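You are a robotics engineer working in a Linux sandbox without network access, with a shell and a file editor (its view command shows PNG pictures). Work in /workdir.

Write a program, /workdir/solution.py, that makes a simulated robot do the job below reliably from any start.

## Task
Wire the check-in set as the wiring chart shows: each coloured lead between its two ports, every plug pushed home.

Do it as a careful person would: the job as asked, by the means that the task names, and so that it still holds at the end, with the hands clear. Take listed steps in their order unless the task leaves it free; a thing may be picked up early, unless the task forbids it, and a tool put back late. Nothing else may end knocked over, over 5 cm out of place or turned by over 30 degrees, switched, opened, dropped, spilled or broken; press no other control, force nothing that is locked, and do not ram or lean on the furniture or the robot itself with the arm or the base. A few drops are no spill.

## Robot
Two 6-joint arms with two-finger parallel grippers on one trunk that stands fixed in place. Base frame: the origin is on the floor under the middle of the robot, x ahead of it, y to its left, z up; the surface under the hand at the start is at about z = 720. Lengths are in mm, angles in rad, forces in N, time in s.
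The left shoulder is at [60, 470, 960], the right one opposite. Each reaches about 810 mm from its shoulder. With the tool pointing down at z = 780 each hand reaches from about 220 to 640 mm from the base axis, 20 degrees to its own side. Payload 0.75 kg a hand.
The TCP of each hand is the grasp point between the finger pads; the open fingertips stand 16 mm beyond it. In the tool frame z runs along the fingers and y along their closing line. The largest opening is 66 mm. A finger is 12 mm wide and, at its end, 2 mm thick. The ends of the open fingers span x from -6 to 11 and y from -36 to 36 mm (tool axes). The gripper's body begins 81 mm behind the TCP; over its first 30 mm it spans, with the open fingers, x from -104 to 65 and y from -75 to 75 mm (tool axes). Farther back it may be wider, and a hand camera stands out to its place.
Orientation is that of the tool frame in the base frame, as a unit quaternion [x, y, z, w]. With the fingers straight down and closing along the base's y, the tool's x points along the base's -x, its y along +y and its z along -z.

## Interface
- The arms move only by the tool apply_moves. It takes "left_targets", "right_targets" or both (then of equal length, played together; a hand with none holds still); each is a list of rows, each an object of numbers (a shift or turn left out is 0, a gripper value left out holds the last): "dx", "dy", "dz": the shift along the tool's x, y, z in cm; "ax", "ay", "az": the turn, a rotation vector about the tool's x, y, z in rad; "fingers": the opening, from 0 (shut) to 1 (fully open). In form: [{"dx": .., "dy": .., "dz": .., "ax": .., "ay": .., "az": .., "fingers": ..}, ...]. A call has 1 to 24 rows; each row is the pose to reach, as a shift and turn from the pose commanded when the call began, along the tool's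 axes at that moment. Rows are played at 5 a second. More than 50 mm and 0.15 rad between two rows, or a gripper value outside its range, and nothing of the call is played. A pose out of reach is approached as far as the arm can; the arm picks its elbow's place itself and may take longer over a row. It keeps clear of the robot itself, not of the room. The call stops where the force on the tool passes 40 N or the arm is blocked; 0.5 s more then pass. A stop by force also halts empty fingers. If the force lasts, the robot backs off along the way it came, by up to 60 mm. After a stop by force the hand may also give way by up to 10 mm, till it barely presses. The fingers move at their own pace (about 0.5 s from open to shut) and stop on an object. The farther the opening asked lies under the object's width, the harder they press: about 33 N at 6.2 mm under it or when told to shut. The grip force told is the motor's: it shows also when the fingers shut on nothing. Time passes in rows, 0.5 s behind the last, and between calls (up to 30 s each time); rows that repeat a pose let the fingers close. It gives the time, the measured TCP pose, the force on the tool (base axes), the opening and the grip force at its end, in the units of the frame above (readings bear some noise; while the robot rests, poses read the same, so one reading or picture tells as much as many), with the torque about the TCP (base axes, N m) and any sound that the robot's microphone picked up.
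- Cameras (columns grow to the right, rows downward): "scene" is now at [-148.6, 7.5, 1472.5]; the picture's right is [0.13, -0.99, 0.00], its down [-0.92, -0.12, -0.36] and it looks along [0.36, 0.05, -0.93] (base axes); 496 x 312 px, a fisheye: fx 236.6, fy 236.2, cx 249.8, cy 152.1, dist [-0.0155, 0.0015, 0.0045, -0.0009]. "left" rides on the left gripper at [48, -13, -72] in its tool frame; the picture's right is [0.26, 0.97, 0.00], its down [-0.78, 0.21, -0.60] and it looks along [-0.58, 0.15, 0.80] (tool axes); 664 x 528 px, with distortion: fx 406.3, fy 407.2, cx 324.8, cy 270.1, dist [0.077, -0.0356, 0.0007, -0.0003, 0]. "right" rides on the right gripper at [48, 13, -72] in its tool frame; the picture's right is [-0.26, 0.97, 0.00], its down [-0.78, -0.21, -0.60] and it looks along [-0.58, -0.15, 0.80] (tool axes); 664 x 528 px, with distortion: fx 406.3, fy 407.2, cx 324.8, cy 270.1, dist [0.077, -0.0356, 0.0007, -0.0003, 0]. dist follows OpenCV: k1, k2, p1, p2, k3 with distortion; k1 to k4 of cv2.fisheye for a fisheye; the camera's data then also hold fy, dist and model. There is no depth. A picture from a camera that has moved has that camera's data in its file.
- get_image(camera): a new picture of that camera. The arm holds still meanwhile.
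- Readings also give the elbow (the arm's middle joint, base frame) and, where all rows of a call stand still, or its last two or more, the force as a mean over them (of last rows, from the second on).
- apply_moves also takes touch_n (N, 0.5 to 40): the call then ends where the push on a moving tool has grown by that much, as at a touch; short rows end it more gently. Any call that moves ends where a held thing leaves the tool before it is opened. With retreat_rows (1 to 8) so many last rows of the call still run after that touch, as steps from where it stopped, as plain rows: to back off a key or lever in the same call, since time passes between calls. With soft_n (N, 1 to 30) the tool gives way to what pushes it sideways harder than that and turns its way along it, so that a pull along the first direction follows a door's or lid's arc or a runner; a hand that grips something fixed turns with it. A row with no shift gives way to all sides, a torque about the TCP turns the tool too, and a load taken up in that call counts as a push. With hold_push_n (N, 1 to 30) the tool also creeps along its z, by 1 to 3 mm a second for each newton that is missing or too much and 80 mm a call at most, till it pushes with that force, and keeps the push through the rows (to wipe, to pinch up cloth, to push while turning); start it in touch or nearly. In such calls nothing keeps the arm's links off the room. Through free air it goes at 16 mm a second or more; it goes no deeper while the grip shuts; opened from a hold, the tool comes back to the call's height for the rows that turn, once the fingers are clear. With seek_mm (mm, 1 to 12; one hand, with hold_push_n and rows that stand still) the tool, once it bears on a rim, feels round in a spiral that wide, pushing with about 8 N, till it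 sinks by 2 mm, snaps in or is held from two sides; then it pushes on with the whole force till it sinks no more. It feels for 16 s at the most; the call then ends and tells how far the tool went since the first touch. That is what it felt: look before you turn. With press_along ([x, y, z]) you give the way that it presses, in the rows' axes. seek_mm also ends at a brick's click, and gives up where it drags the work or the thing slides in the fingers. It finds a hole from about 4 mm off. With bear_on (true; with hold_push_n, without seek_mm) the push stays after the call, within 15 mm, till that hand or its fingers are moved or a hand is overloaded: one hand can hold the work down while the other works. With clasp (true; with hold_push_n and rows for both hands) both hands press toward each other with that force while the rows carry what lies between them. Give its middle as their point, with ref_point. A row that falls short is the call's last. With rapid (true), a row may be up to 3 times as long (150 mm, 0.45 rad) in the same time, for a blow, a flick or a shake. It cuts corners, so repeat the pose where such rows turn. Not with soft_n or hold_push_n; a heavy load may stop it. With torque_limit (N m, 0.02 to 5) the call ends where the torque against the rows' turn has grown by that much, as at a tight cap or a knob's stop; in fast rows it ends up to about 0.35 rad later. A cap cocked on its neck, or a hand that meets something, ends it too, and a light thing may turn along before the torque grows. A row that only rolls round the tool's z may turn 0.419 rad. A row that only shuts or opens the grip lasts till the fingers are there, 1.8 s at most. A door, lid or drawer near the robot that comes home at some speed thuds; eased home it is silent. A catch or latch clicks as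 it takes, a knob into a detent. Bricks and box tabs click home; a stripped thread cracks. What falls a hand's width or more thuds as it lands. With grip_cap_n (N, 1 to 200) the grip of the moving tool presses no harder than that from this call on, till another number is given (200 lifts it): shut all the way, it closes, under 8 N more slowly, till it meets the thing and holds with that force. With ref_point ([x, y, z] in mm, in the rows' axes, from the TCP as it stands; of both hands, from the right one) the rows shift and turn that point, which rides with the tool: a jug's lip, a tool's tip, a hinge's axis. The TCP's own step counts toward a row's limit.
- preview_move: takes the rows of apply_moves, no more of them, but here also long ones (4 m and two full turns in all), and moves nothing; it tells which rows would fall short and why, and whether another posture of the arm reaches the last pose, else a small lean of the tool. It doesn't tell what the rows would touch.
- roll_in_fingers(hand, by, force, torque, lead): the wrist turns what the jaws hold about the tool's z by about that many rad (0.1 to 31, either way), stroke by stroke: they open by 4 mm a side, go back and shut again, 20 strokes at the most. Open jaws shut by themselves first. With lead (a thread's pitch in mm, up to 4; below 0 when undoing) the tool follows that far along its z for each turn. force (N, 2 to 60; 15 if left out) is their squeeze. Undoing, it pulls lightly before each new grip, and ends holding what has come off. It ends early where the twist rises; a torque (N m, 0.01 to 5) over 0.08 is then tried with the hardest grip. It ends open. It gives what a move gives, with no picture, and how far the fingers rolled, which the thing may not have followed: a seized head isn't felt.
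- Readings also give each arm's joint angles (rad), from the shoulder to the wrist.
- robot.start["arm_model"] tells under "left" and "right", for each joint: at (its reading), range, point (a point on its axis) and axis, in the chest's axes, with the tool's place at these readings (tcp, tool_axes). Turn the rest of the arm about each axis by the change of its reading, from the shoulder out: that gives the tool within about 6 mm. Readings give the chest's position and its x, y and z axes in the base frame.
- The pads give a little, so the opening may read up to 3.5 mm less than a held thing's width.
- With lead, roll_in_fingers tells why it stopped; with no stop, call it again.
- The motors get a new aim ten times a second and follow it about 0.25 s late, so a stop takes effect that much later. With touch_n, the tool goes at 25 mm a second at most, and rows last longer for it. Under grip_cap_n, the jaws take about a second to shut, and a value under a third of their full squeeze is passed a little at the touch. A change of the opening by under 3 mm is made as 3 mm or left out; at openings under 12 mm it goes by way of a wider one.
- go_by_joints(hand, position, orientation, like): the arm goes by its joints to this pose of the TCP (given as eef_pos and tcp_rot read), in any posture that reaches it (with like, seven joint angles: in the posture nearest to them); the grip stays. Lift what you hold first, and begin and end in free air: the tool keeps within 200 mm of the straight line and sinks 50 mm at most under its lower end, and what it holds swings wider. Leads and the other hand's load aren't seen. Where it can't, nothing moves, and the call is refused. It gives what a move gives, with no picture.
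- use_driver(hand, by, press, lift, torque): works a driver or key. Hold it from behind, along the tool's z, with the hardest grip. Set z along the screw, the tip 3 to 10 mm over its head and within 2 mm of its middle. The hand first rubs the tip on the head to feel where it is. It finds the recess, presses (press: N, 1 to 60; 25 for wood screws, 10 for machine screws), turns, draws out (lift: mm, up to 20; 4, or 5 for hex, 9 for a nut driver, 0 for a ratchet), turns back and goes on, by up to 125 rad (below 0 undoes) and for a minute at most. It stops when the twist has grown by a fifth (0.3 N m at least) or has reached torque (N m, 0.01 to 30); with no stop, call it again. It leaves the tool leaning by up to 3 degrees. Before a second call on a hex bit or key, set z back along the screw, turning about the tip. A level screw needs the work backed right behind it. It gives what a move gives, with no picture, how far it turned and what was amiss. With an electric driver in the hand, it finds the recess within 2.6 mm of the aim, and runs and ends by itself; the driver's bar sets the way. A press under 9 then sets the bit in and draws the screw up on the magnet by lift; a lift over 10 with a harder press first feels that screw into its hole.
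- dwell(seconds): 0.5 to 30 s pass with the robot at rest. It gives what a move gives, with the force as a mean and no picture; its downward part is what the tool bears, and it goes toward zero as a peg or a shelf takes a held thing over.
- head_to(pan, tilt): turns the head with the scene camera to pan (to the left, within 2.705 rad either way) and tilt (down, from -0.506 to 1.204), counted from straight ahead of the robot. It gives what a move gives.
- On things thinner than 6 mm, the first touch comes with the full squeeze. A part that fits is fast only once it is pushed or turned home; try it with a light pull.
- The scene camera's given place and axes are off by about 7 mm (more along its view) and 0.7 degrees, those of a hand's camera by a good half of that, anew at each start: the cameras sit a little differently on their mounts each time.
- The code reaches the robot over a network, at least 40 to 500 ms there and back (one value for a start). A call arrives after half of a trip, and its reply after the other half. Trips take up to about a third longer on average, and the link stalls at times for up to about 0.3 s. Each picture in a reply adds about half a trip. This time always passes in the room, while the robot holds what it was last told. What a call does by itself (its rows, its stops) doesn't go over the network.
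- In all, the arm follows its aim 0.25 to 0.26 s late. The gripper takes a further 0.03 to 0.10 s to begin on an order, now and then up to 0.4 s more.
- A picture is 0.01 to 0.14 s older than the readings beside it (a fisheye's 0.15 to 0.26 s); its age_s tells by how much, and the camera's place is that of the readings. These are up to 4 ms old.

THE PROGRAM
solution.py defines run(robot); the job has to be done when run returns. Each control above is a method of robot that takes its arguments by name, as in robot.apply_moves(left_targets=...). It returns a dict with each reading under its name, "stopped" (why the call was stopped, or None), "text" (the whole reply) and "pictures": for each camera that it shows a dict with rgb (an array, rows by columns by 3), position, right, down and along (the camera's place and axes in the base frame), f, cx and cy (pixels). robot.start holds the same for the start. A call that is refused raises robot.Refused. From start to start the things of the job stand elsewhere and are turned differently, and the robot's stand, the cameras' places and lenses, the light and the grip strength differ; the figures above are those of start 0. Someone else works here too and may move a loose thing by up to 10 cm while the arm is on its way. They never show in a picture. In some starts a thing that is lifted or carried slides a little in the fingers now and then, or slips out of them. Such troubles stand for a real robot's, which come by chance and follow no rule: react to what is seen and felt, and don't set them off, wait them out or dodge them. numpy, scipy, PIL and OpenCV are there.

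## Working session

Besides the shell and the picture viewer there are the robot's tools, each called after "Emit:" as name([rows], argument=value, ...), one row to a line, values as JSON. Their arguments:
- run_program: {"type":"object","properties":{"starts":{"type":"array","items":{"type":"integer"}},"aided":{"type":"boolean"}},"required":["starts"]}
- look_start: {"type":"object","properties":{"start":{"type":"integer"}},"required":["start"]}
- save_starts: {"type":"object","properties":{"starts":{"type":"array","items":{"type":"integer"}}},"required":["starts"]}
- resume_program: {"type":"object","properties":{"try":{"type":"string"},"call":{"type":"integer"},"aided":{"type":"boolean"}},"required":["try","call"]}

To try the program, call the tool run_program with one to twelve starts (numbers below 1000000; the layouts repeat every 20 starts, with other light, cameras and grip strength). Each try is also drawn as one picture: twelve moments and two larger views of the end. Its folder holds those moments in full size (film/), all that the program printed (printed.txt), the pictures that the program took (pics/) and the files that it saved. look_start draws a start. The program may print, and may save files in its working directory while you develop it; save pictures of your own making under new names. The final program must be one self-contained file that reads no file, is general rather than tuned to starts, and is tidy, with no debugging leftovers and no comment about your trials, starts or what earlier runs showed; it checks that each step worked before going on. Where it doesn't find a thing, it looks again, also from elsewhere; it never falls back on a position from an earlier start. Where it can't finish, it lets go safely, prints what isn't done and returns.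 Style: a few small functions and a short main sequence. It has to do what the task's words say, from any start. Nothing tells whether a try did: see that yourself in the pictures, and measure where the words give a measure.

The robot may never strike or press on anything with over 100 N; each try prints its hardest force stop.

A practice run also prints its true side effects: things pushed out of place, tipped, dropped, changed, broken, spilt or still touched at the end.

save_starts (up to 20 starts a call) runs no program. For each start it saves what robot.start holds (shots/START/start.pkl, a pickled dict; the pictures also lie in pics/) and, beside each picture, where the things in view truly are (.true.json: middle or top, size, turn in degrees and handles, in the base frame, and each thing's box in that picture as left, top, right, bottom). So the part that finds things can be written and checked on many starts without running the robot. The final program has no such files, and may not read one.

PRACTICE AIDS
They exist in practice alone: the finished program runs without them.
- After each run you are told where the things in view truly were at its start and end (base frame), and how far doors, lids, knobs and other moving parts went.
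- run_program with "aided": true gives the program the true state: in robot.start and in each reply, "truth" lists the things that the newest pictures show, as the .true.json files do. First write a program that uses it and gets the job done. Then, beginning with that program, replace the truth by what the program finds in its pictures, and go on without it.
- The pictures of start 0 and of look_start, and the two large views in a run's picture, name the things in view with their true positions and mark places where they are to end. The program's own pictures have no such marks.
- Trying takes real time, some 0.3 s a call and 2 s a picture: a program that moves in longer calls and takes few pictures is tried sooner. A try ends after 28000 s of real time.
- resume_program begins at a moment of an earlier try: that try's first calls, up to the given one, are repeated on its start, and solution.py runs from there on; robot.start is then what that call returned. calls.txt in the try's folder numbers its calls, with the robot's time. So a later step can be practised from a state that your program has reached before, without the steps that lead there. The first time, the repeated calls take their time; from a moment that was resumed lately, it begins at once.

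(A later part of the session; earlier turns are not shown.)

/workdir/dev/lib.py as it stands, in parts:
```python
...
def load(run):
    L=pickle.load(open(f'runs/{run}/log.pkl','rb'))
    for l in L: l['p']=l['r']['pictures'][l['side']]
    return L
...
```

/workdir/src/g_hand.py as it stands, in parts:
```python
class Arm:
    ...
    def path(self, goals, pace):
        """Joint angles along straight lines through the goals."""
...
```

```bash
cd /workdir && cat src/f_plug.py; cat dev/common.py dev/e4.py
```

```text
# ---------------------------------------------------------------- the plugs
# A plug's frame lies in the middle of its body's front face, with x along the nose.

ROUNDING = 1.9
BOOT = (3.95, 2.75, 9.0)  # radius at the body, radius at the cord, length
TINTS = {"green": (-0.7, 1, -0.3), "orange": (1, -0.9, -0.3), "blue": (-0.7, -0.3, 1), "red": (1, -1.1, 0)}
LYING = (4, 4, 0.6, 0.02, 0.03, 0.15)  # how far a plug on the table may be off a guess
ROOM = 16  # mm beside a plug that are searched for other leads
Plug = namedtuple("Plug", "colour kind pose quality room")


def box_corners(low, high):
    return np.array([(x, y, z) for x in (low[0], high[0]) for y in (low[1], high[1]) for z in (low[2], high[2])])


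def body_corners(kind, inset=0.0):
    half = np.array([0, kind.width, kind.height]) / 2
    return box_corners(-half - (kind.length, 0, 0) + inset, half - inset)


def boot_points(kind, extra=0.0):
    angle = np.linspace(0, 2 * np.pi, 10, endpoint=False)
    return np.array([(-kind.length - back, radius * np.cos(a), radius * np.sin(a))
                     for back, radius in ((0, BOOT[0]), (BOOT[2] + extra, BOOT[1])) for a in angle])


def outline(kind, in_camera):
    """Edge samples round the plug's body and along its boot, as the camera sees them."""
    corners = apply(in_camera, body_corners(kind, ROUNDING))
    flat = (corners[:, :2] / corners[:, 2:]).astype(np.float32)
    ring = corners[cv2.convexHull(flat, returnPoints=False)[:, 0]]
    strokes = []
    for a, b in zip(ring, np.roll(ring, -1, axis=0)):
        out = -ROUNDING * unit(np.cross(a, b))
        strokes.append(stroke(a + out, b + out, int(np.clip(np.linalg.norm(np.cross(b - a, unit(a))), 5, 14)), 0.05))
    body = np.concatenate(strokes)
    boot = apply(in_camera, boot_points(kind, 6) * [1, 1.3, 1.3])
    shade = cv2.convexHull((boot[:, :2] / boot[:, 2:]).astype(np.float32))
    strokes = [body[[cv2.pointPolygonTest(shade, tuple(p[:2] / p[2]), False) < 0 for p in body[:, 0]]]]
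    root, end = apply(in_camera, [(-kind.length, 0, 0), (-kind.length - BOOT[2], 0, 0)])
    across = unit(np.cross(root, end))
    sides = np.concatenate([stroke(root - BOOT[0] * across, end - BOOT[1] * across, 6),
                            stroke(end + BOOT[1] * across, root + BOOT[0] * across, 6)])
    full = apply(in_camera, body_corners(kind))
    shade = cv2.convexHull((full[:, :2] / full[:, 2:]).astype(np.float32))
    strokes.append(sides[[cv2.pointPolygonTest(shade, tuple(p[:2] / p[2]), False) < 0 for p in sides[:, 0]]])
    return apply(inverse(in_camera), np.concatenate(strokes))


def tint(view, colour):
    return view.rgb @ np.float32(TINTS[colour])



def fit_plug(view, colour, kind, in_camera, spread, reach):
    """Fit a plug's outline near a pose in the camera's frame; spread is how far it may be off."""
    field, prior = tint(view, colour), np.diag(np.square(spread))

    def place(step):
        return nudged(in_camera, step)

    edges = outline(kind, in_camera)
    shift = best_shift(view, field, apply(in_camera, edges), reach, 8)
    start = step_for_shift(view, place, edges[:, 0], shift, prior)
    return fit_edges(view, field, place, lambda matrix: outline(kind, matrix), prior, (10, 6, 4, 2), 3, start)


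class Table:
    """What one picture shows of the leads on the table in front of the board."""

    GRID = np.stack([*np.mgrid[-300:-2, -520:480], np.full((298, 1000), 6)], axis=-1).astype(float)

    def __init__(self, view, camera):
        self.view, self.to_camera = view, inverse(camera)
        self.pixels = view.project(apply(self.to_camera, self.GRID)).astype(np.float32)
        shown = self.from_above(view.clear) > 0
        grey = np.median(self.from_above(view.rgb)[shown][::10], axis=0) if shown.sum() > 500 else np.ones(3)
        self.rgb = cv2.GaussianBlur(view.rgb, (0, 0), 1.0) * np.float32(grey.mean() / grey)
        red, green, blue = np.moveaxis(self.rgb / (self.rgb.max(axis=2, keepdims=True) + 40), 2, 0)
        self.masks = {"green": green - red - 2 * np.maximum(blue - green, 0) > 0.12,
                      "blue": blue - np.maximum(red, green) > 0.2,
                      "orange": red - green - abs(green - blue) > 0.075}  # the red lead as well
        self.masks = {colour: mask * view.clear for colour, mask in self.masks.items()}

    def from_above(self, image):
        return cv2.remap(image, self.pixels, None, cv2.INTER_NEAREST)

    def plugs(self):
        found = []
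        for colour, mask in self.masks.items():
            thick = cv2.distanceTransform(cv2.morphologyEx(self.from_above(mask), cv2.MORPH_CLOSE, np.ones((3, 3))),
                                          cv2.DIST_L2, 5)
            for _ in range(12):
                _, radius, _, (column, row) = cv2.minMaxLoc(thick)
                if radius < 4.8:
                    break
                cv2.circle(thick, (column, row), 16, 0, -1)
                found.append(self.plug_at(colour, self.GRID[row, column]))
        return distinct(plug for plug in found if plug.quality > 0.5)

    def rough_pose(self, colour, spot):
        """The pose near this spot at which a plug's outline best follows the colour's mask."""
        kind, tries = KINDS["lan" if colour == "blue" else "usb-a"], []
        scale = self.view.lens[0, 0] / apply(self.to_camera, spot)[2]
        grid = scale * np.mgrid[-8:9, -8:9].reshape(2, -1).T
        for yaw in np.arange(-12, 12) * np.pi / 12:
            guess = self.to_camera @ pose((*spot[:2], kind.height / 2), (0, 0, yaw)) @ pose((kind.length / 2, 0, 0))
            pixels, normals = self.view.normals(apply(guess, outline(kind, guess)))
            inside, outside = (sample(self.masks[colour], pixels + grid[:, None] + way * scale * normals, 0)
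                               for way in (2.2, -2.0))
            score = (inside > outside).mean(axis=1)
            tries.append((score.max(), grid[score.argmax()], guess))
        _, shift, guess = max(tries, key=lambda entry: entry[0])
        return nudged(guess, step_for_shift(self.view, lambda step: nudged(guess, step), [(-kind.length / 2, 0, 0)],
                                            shift, np.diag([99.0, 99, 0, 0, 0, 0])))

    def plug_at(self, colour, spot):
        guess, plugs = self.rough_pose(colour, spot), []
        if colour == "orange":
            inside = np.ones_like(self.view.clear)
            self.view.hide(apply(guess, body_corners(KINDS["dc"], 2)), 0, inside)
            hue, saturation, _ = cv2.cvtColor(self.rgb, cv2.COLOR_RGB2HSV)[inside == 0].T
            colour = "red" if np.median((hue[saturation >= np.median(saturation)] + 60) % 360) < 64.5 else colour
        for kind in {PORTS[port].kind for port in CHART[colour]}:
            fit = fit_plug(self.view, colour, KINDS[kind], guess, LYING, 3)
            in_camera = nudged(guess, fit.step)
            plugs.append(Plug(colour, kind, inverse(self.to_camera) @ in_camera, fit.matched.mean(),
                              self.room(KINDS[kind], in_camera)))
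        return max(plugs, key=lambda plug: plug.quality)

    def room(self, kind, in_camera):
        """How far other leads keep from a plug's sides, for each mm back from its front face."""
        others = np.bitwise_or.reduce(list(self.masks.values()))
        margin = int(1.6 * self.view.lens[0, 0] / in_camera[2, 3]) + 1
        for part in (body_corners(kind), boot_points(kind, 8)):
            self.view.hide(apply(in_camera, part), margin, others)
        back, side, out = np.meshgrid(np.arange(45), (1, -1), np.arange(ROOM), indexing="ij")
        points = np.stack([-back, side * (kind.width / 2 + out), 0 * back + 4 - kind.height / 2], axis=-1)
        taken = sample(others, self.view.project(apply(in_camera, points)), 0) > 0
        return np.where(taken, out, ROOM).min(axis=(1, 2))


def distinct(plugs):
    """The best fit of each plug."""
    kept = []
    for plug in sorted(plugs, key=lambda plug: -plug.quality):
        if all(np.linalg.norm(middle(plug) - middle(other)) > 12 for other in kept):
            kept.append(plug)
    return kept


def middle(plug):
    return apply(plug.pose, (-KINDS[plug.kind].length / 2, 0, 0))
import pickle
np.set_printoptions(suppress=True,precision=1,linewidth=190)
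LOG=[]; CALLS=[]
_play=Arm.play
def play(self,aims,opening=None,**o):
    q0=self.angles.copy(); a0=self.aim.copy(); rd=self.read; box=[]
    def read(r): box.append(r); rd(r)
    self.read=read
    ok=_play(self,aims,opening,**o); del self.read
    CALLS.append(dict(side=self.side,q0=q0,a0=a0,aims=np.array(aims),q=self.angles.copy(),lag=self.lag.copy(),o=o,opening=opening,text=box[-1]['text'],force=self.force,n=len(LOG)))
    self.text=box[-1]['text']; self.reply=box[-1]
    return ok
Arm.play=play
def dots(im,px,col=(255,0,0),sc=1):
    for u in px.reshape(-1,2):
        if abs(u).max()<3000: cv2.circle(im,tuple(np.int32(((u+.5)*sc-.5)*8)),int(8*max(1,sc/2.5)),col,-1,cv2.LINE_AA,3)
def deg(M):
    v=vector(M); return np.r_[v[:3],np.degrees(v[3:])]
def look(arm,tag,kind=None,plug=None,held=None):
    r=arm.robot.get_image(camera=arm.side); view=View(r['pictures'][arm.side])
    hide_fingers(view,arm.tracker.mount,arm.opening)
    keep=view.clear.copy()
    if held is not None:
        view.hide(apply(inverse(arm.tracker.mount)@held,np.r_[body_corners(kind,-2),boot_points(kind,30),[[kind.nose_length,6,4],[kind.nose_length,-6,4]]]),4)
    t0=arm.tool
    n=arm.tracker.update(view,arm.angles) if arm.tracker.last is not None else arm.tracker.acquire(view,arm.angles)
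    view.clear=keep
    LOG.append(dict(tag=tag,side=arm.side,p=r['pictures'][arm.side],truth=r.get('truth'),tool=arm.tool,mount=arm.tracker.mount,opening=arm.opening,held=held,plug=plug,angles=arm.angles,aim=arm.aim,force=arm.force,state=arm.tracker.state))
    print('look',len(LOG)-1,tag,n,'shift',arm.tool[:3,3]-t0[:3,3])
    return view,r.get('truth')
def fit_plug(view,colour,kind,c,prior,reach=45):
    f=tint(view,colour); place=lambda x: nudged(c,x)
    E=outline(kind,c); sh=best_shift(view,f,apply(c,E),reach,8)
    return fit_edges(view,f,place,lambda m:outline(kind,m),prior,(10,6,4,2),3,step_for_shift(view,place,E[:,0],sh,prior))
PITCH=np.radians(30)
def grasp_pose(plug,kind,up=0):
    yaw=np.arctan2(plug[1,0],plug[0,0]); T=hand_pose((0,0,0),yaw,PITCH)
    spot=apply(plug,(-kind.length+7.0,0,0)); spot[2]=1.5+up
    T[:3,3]=spot-T[:3,:3]@[10,0,16]
    return T
def report(arm,tag,goal=None):
    print(tag,'miss',None if goal is None else np.r_[arm.tool[:3,3]-goal[:3,3],deg(arm.tool@inverse(goal))[3:]],'aim-q',(arm.aim-arm.angles)*1e3,'F',arm.force,'w',arm.opening,arm.stopped)
def fetch(arm,colour,kn,truth):
    kind=KINDS[kn]
    t=[t for t in truth if t['name']==colour+' plug' and int(t['size'][0])=={'usb-c':14,'usb-a':17,'lan':16,'dc':13}[kn]][0]
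    plug=inverse(arm.tracker.base(arm.tracker.state))@pose(t['centre'],(0,0,np.radians(t['yaw']+90)))@pose((t['size'][2]/2-kind.nose_length,0,0)); plug[2,3]=kind.height/2
    for up,sp in ((45,8),(18,3)):
        g=grasp_pose(plug,kind,up); arm.move(g,opening=34); report(arm,'pre',g)
        view,_=look(arm,'pre',kind,plug)
        fit=fit_plug(view,colour,kind,inverse(arm.camera)@plug,np.diag(np.r_[sp,sp,.7,.01,.01,.1]**2))
        plug=nudged(plug,fit.step); print('  plug',deg(plug),fit.step[:3],fit.matched.sum(),fit.seen.sum()); LOG[-1]['plug']=plug
    g=grasp_pose(plug,kind); arm.move(g,pace=6); report(arm,'down',g)
    arm.settle(g,1.0,2); report(arm,'down',g)
    view,_=look(arm,'down',kind,plug)
    fit=fit_plug(view,colour,kind,inverse(arm.camera)@plug,np.diag(np.r_[2,2,.7,.01,.01,.05]**2),15)
    plug=nudged(plug,fit.step); print('  plug',deg(plug),fit.step[:3],fit.matched.sum(),fit.seen.sum()); LOG[-1]['plug']=plug
    held=inverse(arm.tool)@plug; print('held0',deg(hand_pose((0,0,0),0,PITCH)@held))
    arm.grip(0); report(arm,'shut',g)
    look(arm,'shut',kind,held=held)
    arm.move(pose((0,0,35))@g,pace=10); report(arm,'lift')
    H=hand_pose((0,0,0),0,PITCH); v=vector(H@held); held=inverse(H)@pose((v[0],0,v[2]),(0,v[4],0))
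    return refit(arm,colour,kind,held,'lift')
def refit(arm,colour,kind,held,tag):
    view,_=look(arm,tag,kind,held=held)
    fit=fit_plug(view,colour,kind,inverse(arm.tracker.mount)@held,np.diag(np.r_[1.5,.5,1.0,.01,.04,.015]**2),12)
    held=nudged(held,fit.step); print('  held',deg(hand_pose((0,0,0),0,PITCH)@held),fit.matched.sum(),fit.seen.sum()); LOG[-1]['held']=held
    return held
def prepare(robot,side,y):
    arm=Arm(robot,side); B=inverse(arm.tracker.base(arm.tracker.state))
    arm.move(B@hand_pose((340,y,830)),opening=66); print('cal',arm.calibrate())
    arm.move(B@hand_pose((330,y,860),0,.35)); view,truth=look(arm,'acq')
    return arm,truth

def dump():
    pickle.dump(LOG,open('log.pkl','wb')); pickle.dump(CALLS,open('calls.pkl','wb'))

def extra(arm): return [l for l in arm.text.split('\n') if not l.startswith(('left_','right','chest','head','time','left joints'))]
def insert(arm,colour,kn,port,truth,off=(0,0)):
    kind=KINDS[kn]; H=[fetch(arm,colour,kn,truth)]
    def at(x): return pose((x-kind.nose_length,PORTS[port].y+off[0],PORT_Z+off[1]))@inverse(H[0])
    def nose(): 
        v=deg(arm.tool@H[0]@pose((kind.nose_length,0,0))); v[1]-=PORTS[port].y; v[2]-=PORT_Z; return v
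    def see(tag):
        H[0]=refit(arm,colour,kind,H[0],tag); t=[t for t in LOG[-1]['truth'] if t['name']==colour+' plug' and t['centre'][2]>745 and abs(t['size'][0]-kind.width)<.6]
        t.sort(key=lambda t:abs(t['centre'][1]-arm.reply[arm.side+'_eef_pos'][1]))
        print('  NOSE',nose(),[(t['centre'],t['yaw'],t['tilt']) for t in t[:1]],extra(arm))
    for x in (-32,-20):
        arm.move(at(x)); report(arm,'appr',at(x)); see('appr')
    for x in (-13,-7,-2.5):
        g=arm.tool.copy(); g[:3,3]+=np.r_[x,off]-nose()[:3]
        a=arm.aim+arm.tracker.angles_for(g,arm.angles)-arm.angles
        arm.play([a,a]); report(arm,'creep',g); see('creep')
    lag=arm.aim-arm.angles; R=arm.tool[:3,:3]; H0=H[0]; I=np.zeros(3)
    for F in (0,2,4,6,8,10,12,14,16,18,20,22):
        x=(arm.tool@H0)[0,3]+kind.nose_length
        g=np.eye(4); g[:3,:3]=R; g[:3,3]=np.r_[x+(2 if F<3 else 0),PORTS[port].y+off[0],PORT_Z+off[1]]-R@apply(H0,[kind.nose_length,0,0])
        if F>0: I[1:]+=0.6*(g[:3,3]-arm.tool[:3,3])[1:]
        g[:3,3]+=I
        q=arm.tracker.angles_for(g,arm.angles)
        J=jacobian(lambda a:(arm.tracker.tool(a)@H0)[:3,3],arm.angles)[1]
        a=q+lag+J[0]*F/STIFFNESS
        arm.play([(a+arm.aim)/2,a,a]); print('F',F,'I',I); report(arm,'push',pose(-I)@g); see('push')
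        if arm.stopped: break
    if not arm.stopped:
        a=arm.angles+arm.lag[:6]; arm.play([(a+arm.aim)/2,a,a]); report(arm,'relax'); see('relax')
    arm.grip(34); look(arm,'open')
    arm.move(pose((-15,0,50))@arm.tool); look(arm,'end')
def run(robot):
  try:
    R=Arm(robot,'right'); B=inverse(R.tracker.base(R.tracker.state)); R.move(B@hand_pose((350,-380,1000)))
    arm,truth=prepare(robot,'left',40)
    insert(arm,'green','usb-a','USB 1',truth+robot.start['truth'])
  finally:
    dump()
```

```bash
cd /workdir && cat dev/t12.py dev/t5.py dev/lib.py dev/vlog.py dev/build.py dev/e2.py; ls runs; ls shots | head -30
```

```text
import sys; sys.path.insert(0,'dev')
import lib
from t5 import *
KW={14:'usb-c',17:'usb-a',16:'lan',13:'dc'}
BASE={'004_start0':(531,-50),'004_start1':(531,-100),'004_start6':(531,-100),'004_start7':(481,-50),'004_start14':(481,-50)}
bad=[];N=0;Q=[]
for run in BASE:
  for side in ('left','right'):
    for l,v,cam,n,q,T in replay(run,side):
        if n<40: continue
        t0=time.time(); tab=Table(v,cam); P=tab.plugs(); dt=time.time()-t0; msg=[]
        for t in l['r']['truth']:
            if 'plug' not in t['name']: continue
            kn=KW[int(t['size'][0])]; k=KINDS[kn]
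            P0=pose(np.array(t['centre'])-[*BASE[run],720],(0,0,np.radians(t['yaw']+90)))@pose((t['size'][2]/2-k.nose_length,0,0))
            vis=sample(v.clear,v.project(apply(inverse(cam)@P0,body_corners(k))),0).mean()
            m=[p for p in P if np.linalg.norm(p.pose[:3,3]-P0[:3,3])<6 and p.kind==kn and p.colour==t['name'].split()[0] and p.pose[:3,0]@P0[:3,0]>.99]
            if m: P=[p for p in P if p is not m[0]]; N+=1; Q.append(np.r_[m[0].quality,vector(inverse(P0)@m[0].pose)[[0,1,5]]*[1,1,57]])
            elif vis==1: msg.append(f"miss {t['name']} {kn} d={(inverse(cam)@P0)[2,3]:.0f}")
        for p in P: msg.append(f'false {p.colour} {p.kind} {p.quality:.2f} {p.pose[:3,3]} d={(inverse(cam)@p.pose)[2,3]:.0f}')
        if msg:
            print(run,side,l['tag'],round(dt,1),msg); im=l['p']['rgb'].copy()
            for c,mk in zip(((0,255,0),(0,255,255),(255,0,255)),tab.masks.values()): im[cv2.morphologyEx(mk,cv2.MORPH_GRADIENT,np.ones((2,2)))>0]=c
            for p in P: c=inverse(cam)@p.pose; dots(im,v.project(apply(c,outline(KINDS[p.kind],c)[:,0])),(255,255,0))
            bad.append(im)
Q=np.array(Q); print(N,np.percentile(Q[:,0],[0,5,25,50]),Q[:,1:].mean(0),Q[:,1:].std(0))
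if bad: sheet(bad[:9],3)
import sys; sys.path.insert(0,'dev')
from lib import *
import time
def setup(st,side,L):
    ch=Chain(st,side); given=inverse(ch.forward(ch.zero))@camera_pose(st['pictures'][side])
    l=[l for l in L if l['side']==side and l['last'][side+'_width']>60]; l=([x for x in l if x['tag']=='fing']+l)[0]
    v=View(l['p']); field=v.rgb.max(2); E=finger_edges(l['last'][side+'_width']); place=lambda x: inverse(nudged(given,x)); prior=np.diag(np.r_[4,4,7,[.004]*3]**2)
    sh=best_shift(v,field,apply(place(np.zeros(6)),E),45,6)
    f=fit_edges(v,field,place,lambda m:E,prior,(25,16,8,4,2),4,step_for_shift(v,place,E[:,0],sh,prior))
    return ch,given,Tracker(ch,nudged(given,f.step))
def replay(run,side,verbose=False):
    L=load(run); st=pickle.load(open(f'shots/{run.split("start")[1]}/start.pkl','rb'))
    ch,given,tr=setup(st,side,L); ok=False; out=[]
    LL=[l for l in L if l['side']==side]
    if run[:3]=='004': LL=LL[3:]+LL[:3]
    for l in LL:
        t0=time.time()
        v=View(l['p']); hide_fingers(v,tr.mount,l['last'][side+'_width'])
        q=ch.solve(camera_pose(l['p'])@inverse(given),np.array(l['last'][side+'_joint angles'])[ch.used])
        T0=tr.tool(q)
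        if not ok: n=ok=tr.acquire(v,q)
        else: n=tr.update(v,q)
        T=tr.tool(q); d=vector(T@inverse(T0))
        if verbose: print(side[0],l['tag'],n,(T[:3,3]-T0[:3,3]).round(1),np.degrees(d[3:]).round(1),round(time.time()-t0,2))
        if ok: out.append((l,v,T@tr.mount,n,q,T))
    if verbose: print(tr.state*np.r_[1,1,[57.3]*7,1,1,1,[57.3]*3])
    return out
if __name__=='__main__':
  for run in sys.argv[1:]:
    for side in ('left','right'): replay(run,side,True)
import glob, pickle, os
_here=os.path.dirname(os.path.abspath(__file__))
for _f in sorted(glob.glob(_here+'/../src/*.py')): exec(compile(open(_f).read(),_f,'exec'))
np.set_printoptions(suppress=True,precision=2,linewidth=170)
def load(run):
    L=pickle.load(open(f'runs/{run}/log.pkl','rb'))
    for l in L: l['p']=l['r']['pictures'][l['side']]
    return L
def picpose(p):
    T=np.eye(4); T[:3,:3]=Rotation.from_matrix(np.array([p['right'],p['down'],p['along']]).T).as_matrix(); T[:3,3]=p['position']; return T
def readpose(la,side): return pose(la[side+'_eef_pos'],Rotation.from_quat(la[side+'_tcp_rot']).as_rotvec())
def dots(im,px,col=(255,0,0),sc=1):
    for u in px.reshape(-1,2):
        if abs(u).max()<3000: cv2.circle(im,tuple(np.int32(((u+.5)*sc-.5)*8)),int(8*max(1,sc/2.5)),col,-1,cv2.LINE_AA,3)
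def sheet(ims,cols,name='tmp/a.png',flip=True):
    ims=[np.ascontiguousarray(i[::-1,::-1]) if flip else i for i in ims]
    while len(ims)%cols: ims.append(ims[0]*0)
    cv2.imwrite(name,np.vstack([np.hstack(ims[i:i+cols]) for i in range(0,len(ims),cols)])[...,::-1])
import sys; sys.path.insert(0,'dev')
from lib import *
# vlog.py run kind cols scale size idx...
L=pickle.load(open(f'runs/{sys.argv[1]}/log.pkl','rb')); kind=KINDS[sys.argv[2]]; cols=int(sys.argv[3]); sc=float(sys.argv[4]); sz=int(sys.argv[5])
ims=[]
for i in map(int,sys.argv[6:]):
    l=L[i]; v=View(l['p']); cam=l['tool']@l['mount']
    im=cv2.resize(l['p']['rgb'],None,fx=sc,fy=sc,interpolation=cv2.INTER_CUBIC)
    near=apply(inverse(cam),SET_EDGES[:,0]); dots(im,v.project(near[near[:,2]>30]),(255,0,255),sc)
    dots(im,v.project(apply(inverse(l['mount']),finger_edges(l['opening'])[:,0])),(0,255,255),sc)
    c=inverse(l['mount'])@l['held'] if l['held'] is not None else inverse(cam)@l['plug'] if l['plug'] is not None else None
    if c is not None:
        dots(im,v.project(apply(c,outline(kind,c)[:,0])),(255,255,0),sc)
    if sz:
        u=v.project(apply(inverse(l['mount']),[0,0,14])); im=cv2.getRectSubPix(im,(int(sz*sc),int(sz*sc)),tuple(u*sc))
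    im=np.ascontiguousarray(im[::-1,::-1]); cv2.putText(im,f"{i} {l['tag']}",(5,18),0,.6,(0,255,255),2); ims.append(im)
sheet(ims,cols,flip=False)
import sys,glob
s=''.join(open(f).read() for f in sorted(glob.glob('/workdir/src/*.py')))
for t in sys.argv[1:]: s+='\n\n'+open(t).read()
open('/workdir/solution.py','w').write(s); print(len(s.splitlines()),'lines')
def run(robot):
  try:
    R=Arm(robot,'right'); B=inverse(R.tracker.base(R.tracker.state)); R.move(B@hand_pose((350,-380,1000)))
    arm,truth=prepare(robot,'left',40)
    colour,kn,port='orange','usb-a','USB 2'; kind=KINDS[kn]
    held=fetch(arm,colour,kn,truth+robot.start['truth'])
    def at(x,dy=0,dz=0): return pose((x-kind.nose_length,PORTS[port].y+dy,PORT_Z+dz))@inverse(held)
    def nose(): 
        v=deg(arm.tool@held@pose((kind.nose_length,0,0))); v[1]-=PORTS[port].y; v[2]-=PORT_Z; return v
    for x in (-25,-10,-6):
        arm.move(at(x)); report(arm,'appr',at(x)); held=refit(arm,colour,kind,held,'appr'); print('  nose',nose())
        arm.settle(at(x),.6,8); report(arm,'settled',at(x))
    held=refit(arm,colour,kind,held,'appr'); print('  nose',nose())
    for k in range(4):
        arm.play([arm.aim]*3); report(arm,'wait')
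    along=(arm.tool[:3,:3].T@[1,0,0]).tolist()
    for f in (5,10,15,20,25,30):
        arm.play([arm.aim]*10,hold_push_n=f,press_along=along); report(arm,'push'); print(arm.text.split('\n')[0],[l for l in arm.text.split('\n') if not l.startswith(('left_','right','chest','head','time'))]); held=refit(arm,colour,kind,held,'push'); print('  nose',nose())
        if arm.stopped: break
    arm.lose_aim()
    arm.grip(34); look(arm,'open')
    arm.move(pose((-10,0,50))@arm.tool); look(arm,'end')
  finally:
    dump()
002_start1
003_start0
004_start0
004_start1
004_start14
004_start6
004_start7
005_start0
005_start1
006_start0
007_start0
008_start0
009_start0
0
1
10
11
12
13
14
15
16
17
18
19
2
3
4
5
6
7
8
9
```

View /workdir/tmp/a.png

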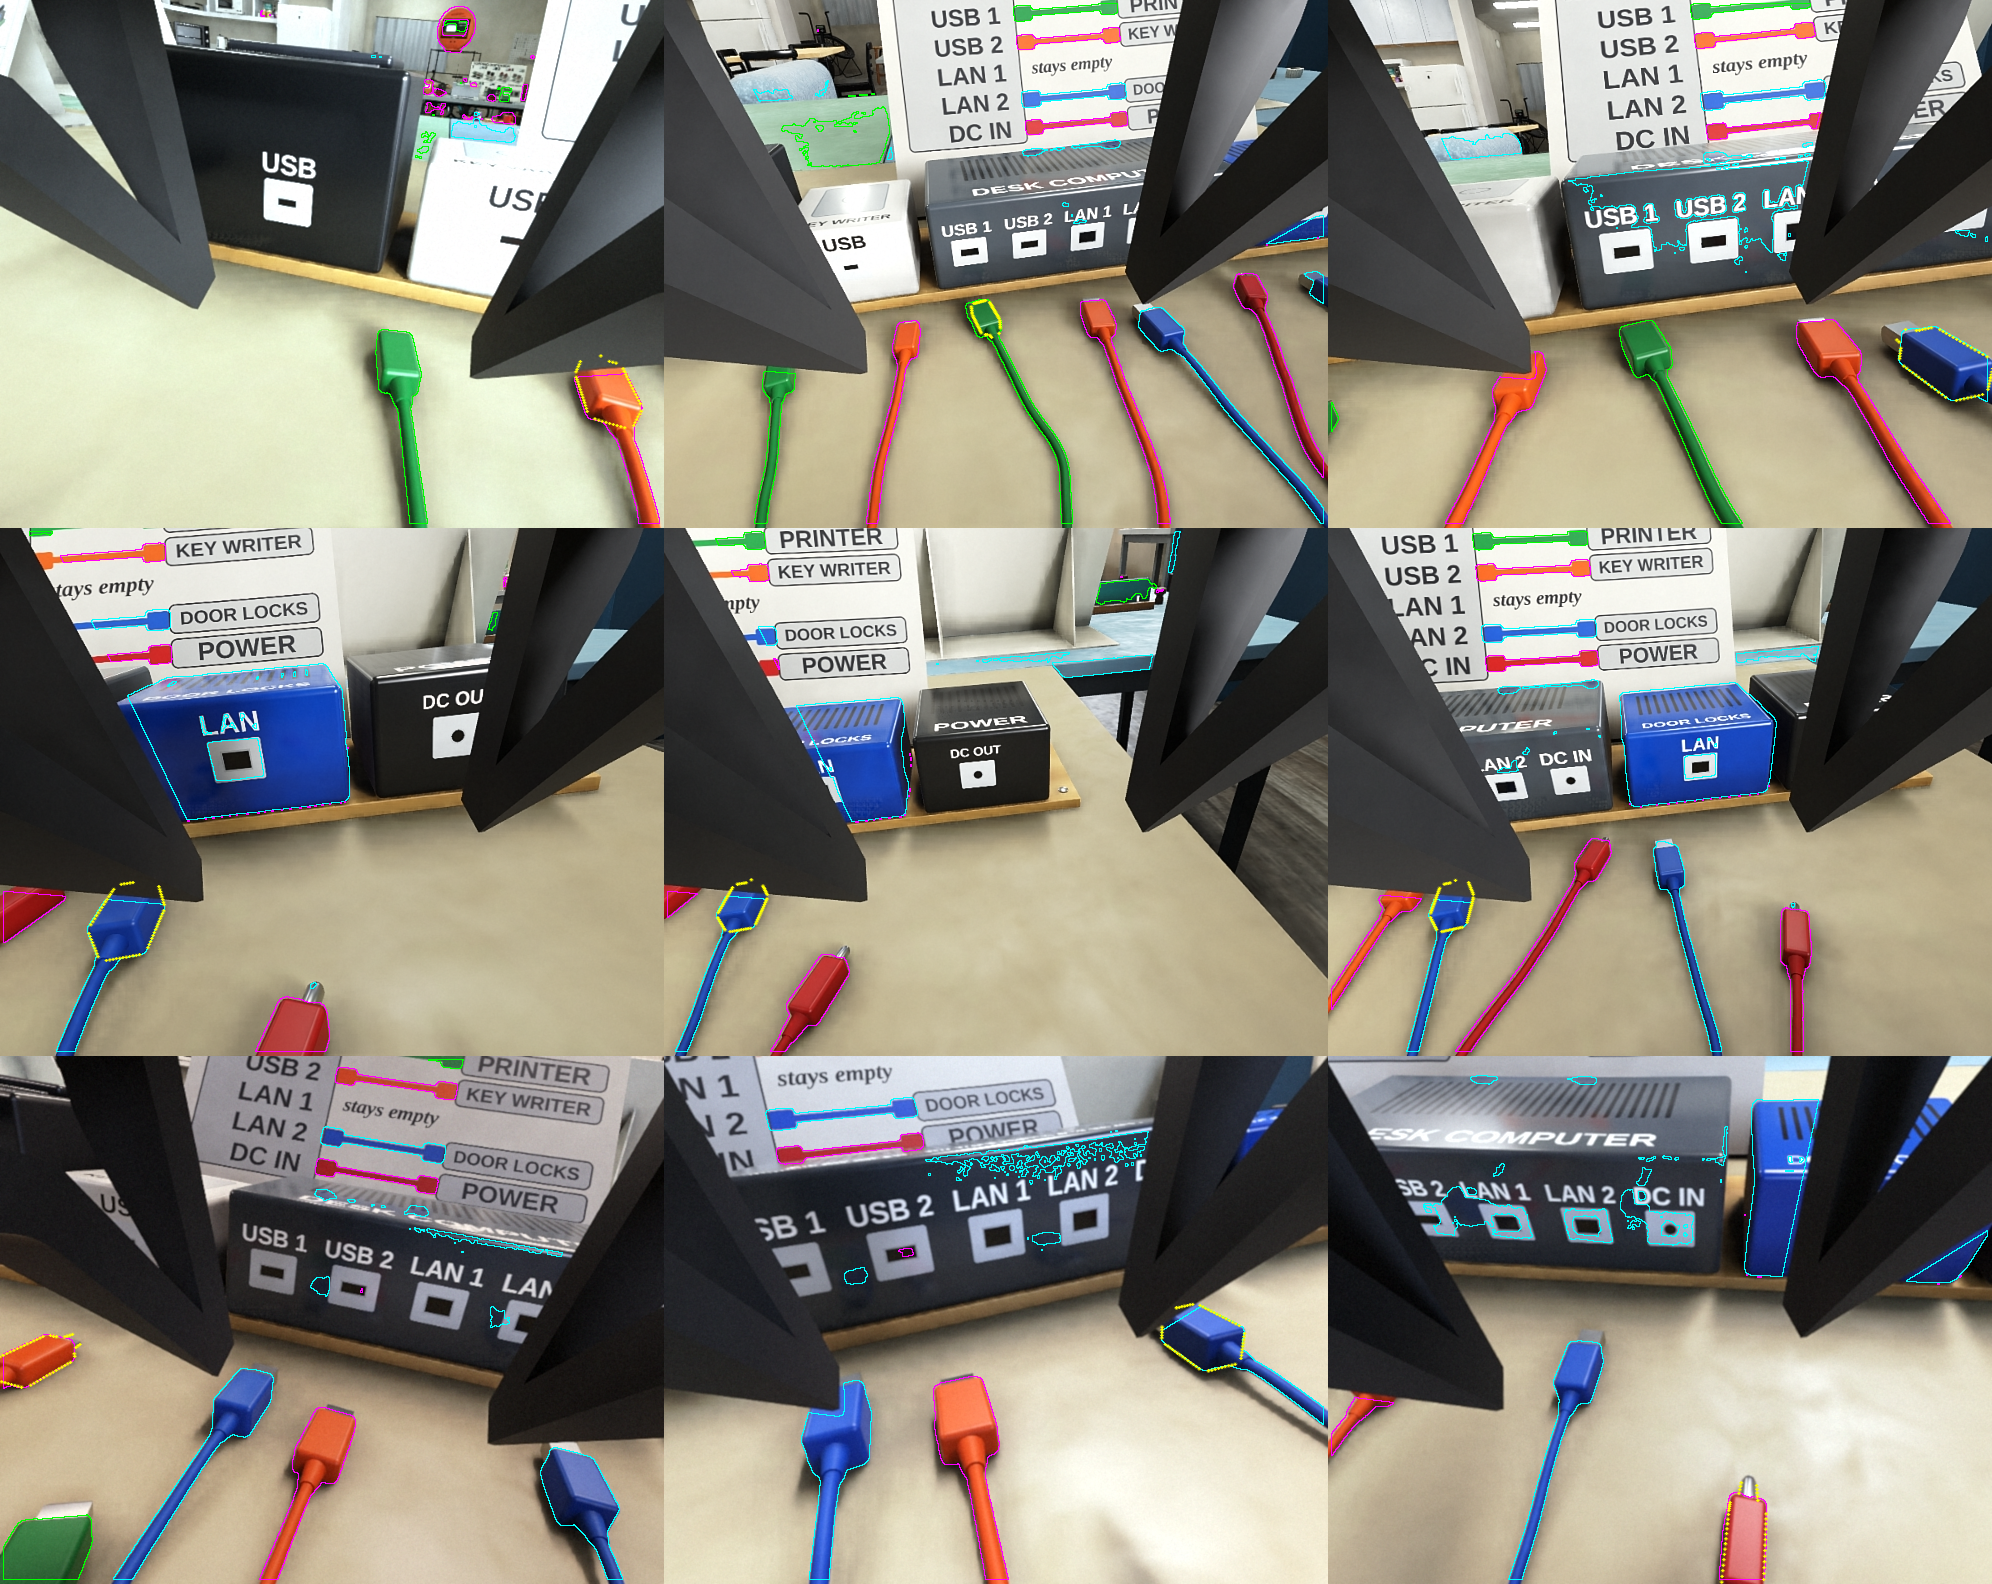

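View /workdir/start0/pics/000_scene.png

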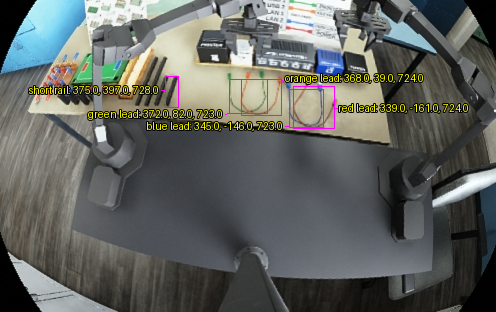

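```bash
cd /workdir && grep -v '^look' runs/009_start0/printed.txt | cut -c1-190 | tail -62; python3 - <<'E'
import pickle
s=pickle.load(open('shots/0/start.pkl','rb'))
print(s['arm_model']['left']['range'],s['arm_model']['right']['range']); print([k for k in s])
E
```

```text
  held [ 20.9   0.2 -14.6   0.1  -0.2  -0.3] 19 20
  NOSE [-30.4   1.1   0.6  -0.4   0.1   0.1] [([477.0, 43.0, 762.0], -90.0, 90)] []
appr miss [-0.2  0.6  0.2 -0.  -0.  -0. ] aim-q [-2.5  6.8 -5.6 -5.9 -0.5  0.1] F [-9.  10.9  3.2] w 15.8 None
  held [ 20.9   0.4 -14.6   0.   -0.2  -0.1] 20 20
  NOSE [-20.2   0.4   0.3  -0.1  -0.    0.3] [([487.0, 42.0, 762.0], -90.0, 90)] []
creep miss [-1.8 -0.9 -0.1  0.2 -0.  -0.1] aim-q [-7.   6.7 -5.9 -2.9 -4.2 -3.4] F [-9.1 11.6  2.4] w 15.8 None
  held [ 20.9   0.4 -14.6   0.   -0.2  -0.1] 20 20
  NOSE [-14.7  -0.7   0.1   0.1  -0.1   0.3] [([493.0, 41.0, 761.0], -90.0, 90)] []
creep miss [ 1.3  0.7 -0.2 -0.   0.1  0.1] aim-q [-4.   4.8 -2.2 -6.7 -5.4  1.3] F [-8.8 11.1  3.5] w 15.8 None
  held [ 21.1   0.4 -14.7   0.1  -0.3  -0.1] 20 20
  NOSE [-5.6  0.7 -0.5  0.2 -0.   0.2] [([502.0, 42.0, 761.0], -90.0, 90)] []
creep miss [-0.8 -1.   0.7 -0.1  0.  -0.1] aim-q [-5.8  6.3 -2.7 -7.9 -4.8  2.1] F [-9.3 12.4  3. ] w 15.8 None
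  held [ 21.    0.4 -14.6   0.1  -0.2  -0.2] 20 20
  NOSE [-2.7 -1.   0.7 -0.   0.  -0.4] [([504.0, 41.0, 762.0], -90.0, 90)] []
F 0 I [0. 0. 0.]
push miss [ 0.1 -0.4 -0.1  0.   0.  -0. ] aim-q [-6.1  4.5  0.7 -9.  -6.7  3.7] F [-9.6 11.   3.5] w 15.8 None
  held [ 20.9   0.3 -14.6   0.2  -0.   -0.2] 20 20
  NOSE [-0.9 -0.4 -0.2 -0.   0.2 -0.5] [([506.0, 41.0, 761.0], -90.0, 90)] []
F 2 I [0.  0.2 0.1]
push miss [-0.7  0.2 -0.2  0.1 -0.  -0.2] aim-q [-15.4   4.9 -10.4 -11.3  -4.5   2.4] F [-10.7  10.9   3.5] w 15.8 None
  held [ 20.7   0.3 -14.7   0.1   0.7  -0.3] 19 20
  NOSE [ 0.4  0.1 -0.5  0.   0.9 -0.7] [([507.0, 42.0, 761.0], -90.0, 89)] []
F 4 I [0.  0.  0.3]
push miss [ 1.8  0.2 -0.5 -0.2 -0.1  0.3] aim-q [-20.2  -3.   -5.2 -18.5  -7.   -0.8] F [-8.   6.3  1.9] w 15.8 None
  held [ 20.7   0.2 -14.7   0.2   0.8  -0.3] 19 20
  NOSE [ 1.9 -0.2 -0.4 -0.2  0.9 -0.4] [([509.0, 41.0, 761.0], -90.0, 89)] []
F 6 I [0.  0.1 0.5]
push miss [ 0.2  0.  -0.2 -0.   0.1 -0.1] aim-q [-30.3  -2.6 -13.4 -26.9  -8.7   6.5] F [-13.9  11.4   2.2] w 15.8 None
  held [ 20.6   0.2 -14.6   0.1   0.8  -0.3] 19 20
  NOSE [ 1.9 -0.2 -0.4 -0.   1.1 -0.6] [([509.0, 42.0, 761.0], -90.0, 89)] []
F 8 I [0.  0.  0.6]
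push miss [ 0.4  0.1 -0.2 -0.2  0.   0.4] aim-q [-39.3  -6.3 -15.9 -29.6 -12.3  -3.8] F [-11.2   5.    0.3] w 15.8 None
  held [ 20.6   0.2 -14.6   0.1   0.8  -0.3] 19 20
  NOSE [ 2.4 -0.  -0.4 -0.2  1.1 -0.2] [([510.0, 42.0, 761.0], -90.0, 89)] []
F 10 I [0.  0.  0.7]
push miss [ 0.1  0.2 -0.2  0.1  0.1 -0.1] aim-q [-48.1  -9.  -19.6 -36.5 -16.    6.6] F [-21.7  15.8   0.1] w 15.8 None
  held [ 20.6   0.2 -14.6   0.1   0.7  -0.3] 20 20
  NOSE [ 2.4 -0.  -0.3  0.1  1.1 -0.6] [([510.0, 42.0, 761.0], -90.0, 89)] []
F 12 I [ 0.  -0.1  0.9]
push miss [ 1.3  0.1  0.   0.  -0.1  0.3] aim-q [-55.9 -14.1 -18.9 -38.2 -19.6  -1.7] F [-14.9   5.1  -1.5] w 15.8 None
  held [ 20.5   0.2 -14.6   0.2   0.7  -0.4] 20 20
  NOSE [ 3.8 -0.  -0.3  0.   0.8 -0.3] [([511.0, 42.0, 761.0], -90.0, 89)] []
F 14 I [ 0.  -0.1  1. ]
push miss [ 0.2  0.1 -0.2  0.2 -0.   0.1] aim-q [-66.1 -15.1 -27.  -42.8 -20.6   0.9] F [-27.2  19.4  -0.6] w 15.8 None
  held [ 20.6   0.2 -14.6   0.3   0.7  -0.4] 19 20
  NOSE [ 3.9  0.  -0.3  0.3  0.9 -0.5] [([511.0, 42.0, 761.0], -90.0, 89)] []
F 16 I [ 0.  -0.2  1.1]
push miss [ 0.6  0.2 -0.2  0.2  0.   0.2] aim-q [-74.  -19.  -27.9 -49.4 -25.    0.2] F [-23.5  12.8  -2.3] w 15.8 None
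  held [ 20.8   0.3 -14.7   0.3   0.5  -0.3] 18 20
  NOSE [ 4.4  0.  -0.4  0.3  0.7 -0.4] [([511.0, 42.0, 761.0], -90.0, 89)] []
F 18 I [ 0.  -0.2  1.2]
push miss [ 1.   0.2  0.6  0.4 -0.   0. ] aim-q [-82.5 -21.5 -29.7 -53.8 -29.6   5.9] F [-29.2  20.4  -1.9] w 15.8 None
  held [ 20.5   0.2 -15.3   0.2   2.2  -0.3] 19 19
  NOSE [ 5.4  0.  -0.3  0.4  2.5 -0.5] [([513.0, 42.0, 762.0], -90.0, 87)] []
F 20 I [ 0.  -0.2  0.8]
push miss [ 0.9 -0.1  1.1  0.2 -0.1  0.1] aim-q [-91.5 -22.2 -34.2 -59.1 -31.4   3. ] F [-27.7  12.4  -1.4] w 15.8 None
  held [ 20.3   0.3 -15.5   0.1   3.1  -0.2] 19 19
  NOSE [ 6.1  0.  -0.4  0.2  3.3 -0.3] [([513.0, 42.0, 762.0], -90.0, 87)] []
F 22 I [ 0.  -0.2  0.2]
push miss [ 1.5 -0.7  0.9  0.3 -0.2  0.2] aim-q [0. 0. 0. 0. 0. 0.] F [ 2.  -3.9  1.3] w 15.8 stopped in row 3 (left hand): the force on the tool passed its limit at 40 N (the readings are f
  held [ 20.1   0.2 -16.    0.    4.4  -0.2] 17 18
  NOSE [ 7.5 -0.1 -0.7  0.2  4.4 -0.2] [([515.0, 42.0, 762.0], -90.0, 86)] ['heard: snap', 'stops so far: 1, the hardest at 40 N', 'stopped in row 3 (left hand): the force on the tool passed
[[-3.05433, 3.05433], [-1.81514, 1.22173], [0.0, 0.0], [0.03491, 3.10669], [-3.05433, 3.05433], [-1.8326, 2.19911], [-3.05433, 3.05433]] [[-3.05433, 3.05433], [-1.81514, 1.22173], [0.0, 0.0], [0.03491, 3.10669], [-3.05433, 3.05433], [-1.8326, 2.19911], [-3.05433, 3.05433]]
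['stopped', 'text', 'time_s', 'left_eef_pos', 'left_tcp_rot', 'left_contact_force', 'left_torque', 'left_width', 'left_gripper_force', 'left_joint angles', 'left_elbow', 'right_eef_pos', 'right_tcp_rot', 'right_contact_force', 'right_torque', 'right_width', 'right_gripper_force', 'right_joint angles', 'right_elbow', 'chest position', 'chest axes', 'head pan, tilt', 'pictures', 'arm_model']
```

```bash
cd /workdir && df -h . /tmp | cat; du -sh runs/* shots; ls runs/009_start0 runs/009_start0/pics | head -40; head -c 600 runs/009_start0/calls.txt; python3 - <<'E'
import json
t=json.load(open('/workdir/shots/0/pics/000_scene.true.json')) if __import__('os').path.exists('/workdir/shots/0/pics/000_scene.true.json') else None
print(str(t)[:1500])
E
ls shots/0 shots/0/pics
```

```text
Filesystem      Size  Used Avail Use% Mounted on
/dev/vda        252G  2.3G   79G   3% /
/dev/vda        252G  2.3G   79G   3% /
1.3M	runs/002_start1
29M	runs/003_start0
64M	runs/004_start0
67M	runs/004_start1
64M	runs/004_start14
66M	runs/004_start6
65M	runs/004_start7
76M	runs/005_start0
79M	runs/005_start1
37M	runs/006_start0
29M	runs/007_start0
5.6M	runs/008_start0
43M	runs/009_start0
74M	shots
runs/009_start0:
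calls.pkl
calls.txt
film
film.png
log.pkl
pics
printed.txt
solution.py

runs/009_start0/pics:
000_left.json
000_left.png
000_right.json
000_right.png
000_scene.json
000_scene.png
003_left.json
003_left.png
006_left.json
006_left.png
008_left.json
008_left.png
010_left.json
010_left.png
015_left.json
015_left.png
017_left.json
017_left.png
020_left.json
020_left.png
022_left.json
022_left.png
024_left.json
024_left.png
026_left.json
026_left.png
029_left.json
029_left.png
031_left.json
1 2.5 s apply_moves
2 4.7 s apply_moves
3 4.8 s get_image
4 6.7 s apply_moves
5 6.8 s get_image
6 9.6 s apply_moves
7 9.7 s get_image
8 11.0 s apply_moves
9 11.1 s get_image
10 12.8 s apply_moves
11 13.8 s apply_moves
12 14.8 s apply_moves
13 14.9 s get_image
14 16.6 s apply_moves
15 16.7 s get_image
16 18.3 s apply_moves
17 18.4 s get_image
18 19.9 s apply_moves
19 20.0 s get_image
20 21.1 s apply_moves
21 21.2 s get_image
22 22.3 s apply_moves
23 22.4 s get_image
24 23.5 s apply_moves
25 23.6 s get_image
26 24.7 s apply_moves
27 24.8 s get_image
28 26.1 s apply_moves
29 26.1 s get_image
30 2{'time_s': 0.0, 'things': [{'name': 'green lead', 'centre': [372.0, 82.0, 723.0], 'corners': [[473.0, 35.0, 725.0], [449.0, 164.0, 725.0], [318.0, 118.0, 722.0], [335.0, 30.0, 722.0]], 'top_z': 726.0, 'box': [229, 79, 267, 113]}, {'name': 'green plug', 'centre': [468.0, 168.0, 725.0], 'size': [14.0, 11.0, 42.0], 'yaw': -78.0, 'tilt': 90, 'foot_top_z': [720.0, 731.0]}, {'name': 'green plug', 'centre': [494.0, 39.0, 725.0], 'size': [17.0, 11.0, 46.0], 'yaw': -79.0, 'tilt': 90, 'foot_top_z': [720.0, 731.0]}, {'name': 'orange lead', 'centre': [368.0, 39.0, 724.0], 'corners': [[462.0, 94.0, 725.0], [328.0, 91.0, 725.0], [315.0, 3.0, 723.0], [454.0, -37.0, 725.0]], 'top_z': 726.0, 'box': [241, 79, 281, 115]},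 {'name': 'orange plug', 'centre': [481.0, 92.0, 725.0], 'size': [14.0, 11.0, 42.0], 'yaw': -94.0, 'tilt': 90, 'foot_top_z': [720.0, 731.0]}, {'name': 'orange plug', 'centre': [474.0, -39.0, 725.0], 'size': [17.0, 11.0, 46.0], 'yaw': -97.0, 'tilt': 90, 'foot_top_z': [720.0, 731.0]}, {'name': 'blue lead', 'centre': [345.0, -146.0, 723.0], 'corners': [[440.0, -205.0, 727.0], [433.0, -75.0, 727.0], [297.0, -99.0, 722.0], [295.0, -193.0, 722.0]], 'top_z': 728.0, 'box': [289, 89, 323, 127]}, {'name': 'blue plug', 'centre': [454.0, -73.0, 727.0], 'size': [16.0, 15.0, 48.0], 'yaw': -85.0, 'tilt': 90, 'foot_top_z': [720.0, 735.0]}, {'name': 'blue plug', 'centre': [462.0, -205.0, 727.0], 'size': [16.0, 15.0, 48.0], 'yaw': -88.0, 'tilt': 90, 'foot_top_z': [720.0, 735.0]}, {'name': 'red l
shots/0:
pics
start.pkl

shots/0/pics:
000_left.json
000_left.png
000_left.true.json
000_right.json
000_right.png
000_right.true.json
000_scene.json
000_scene.png
000_scene.true.json
```

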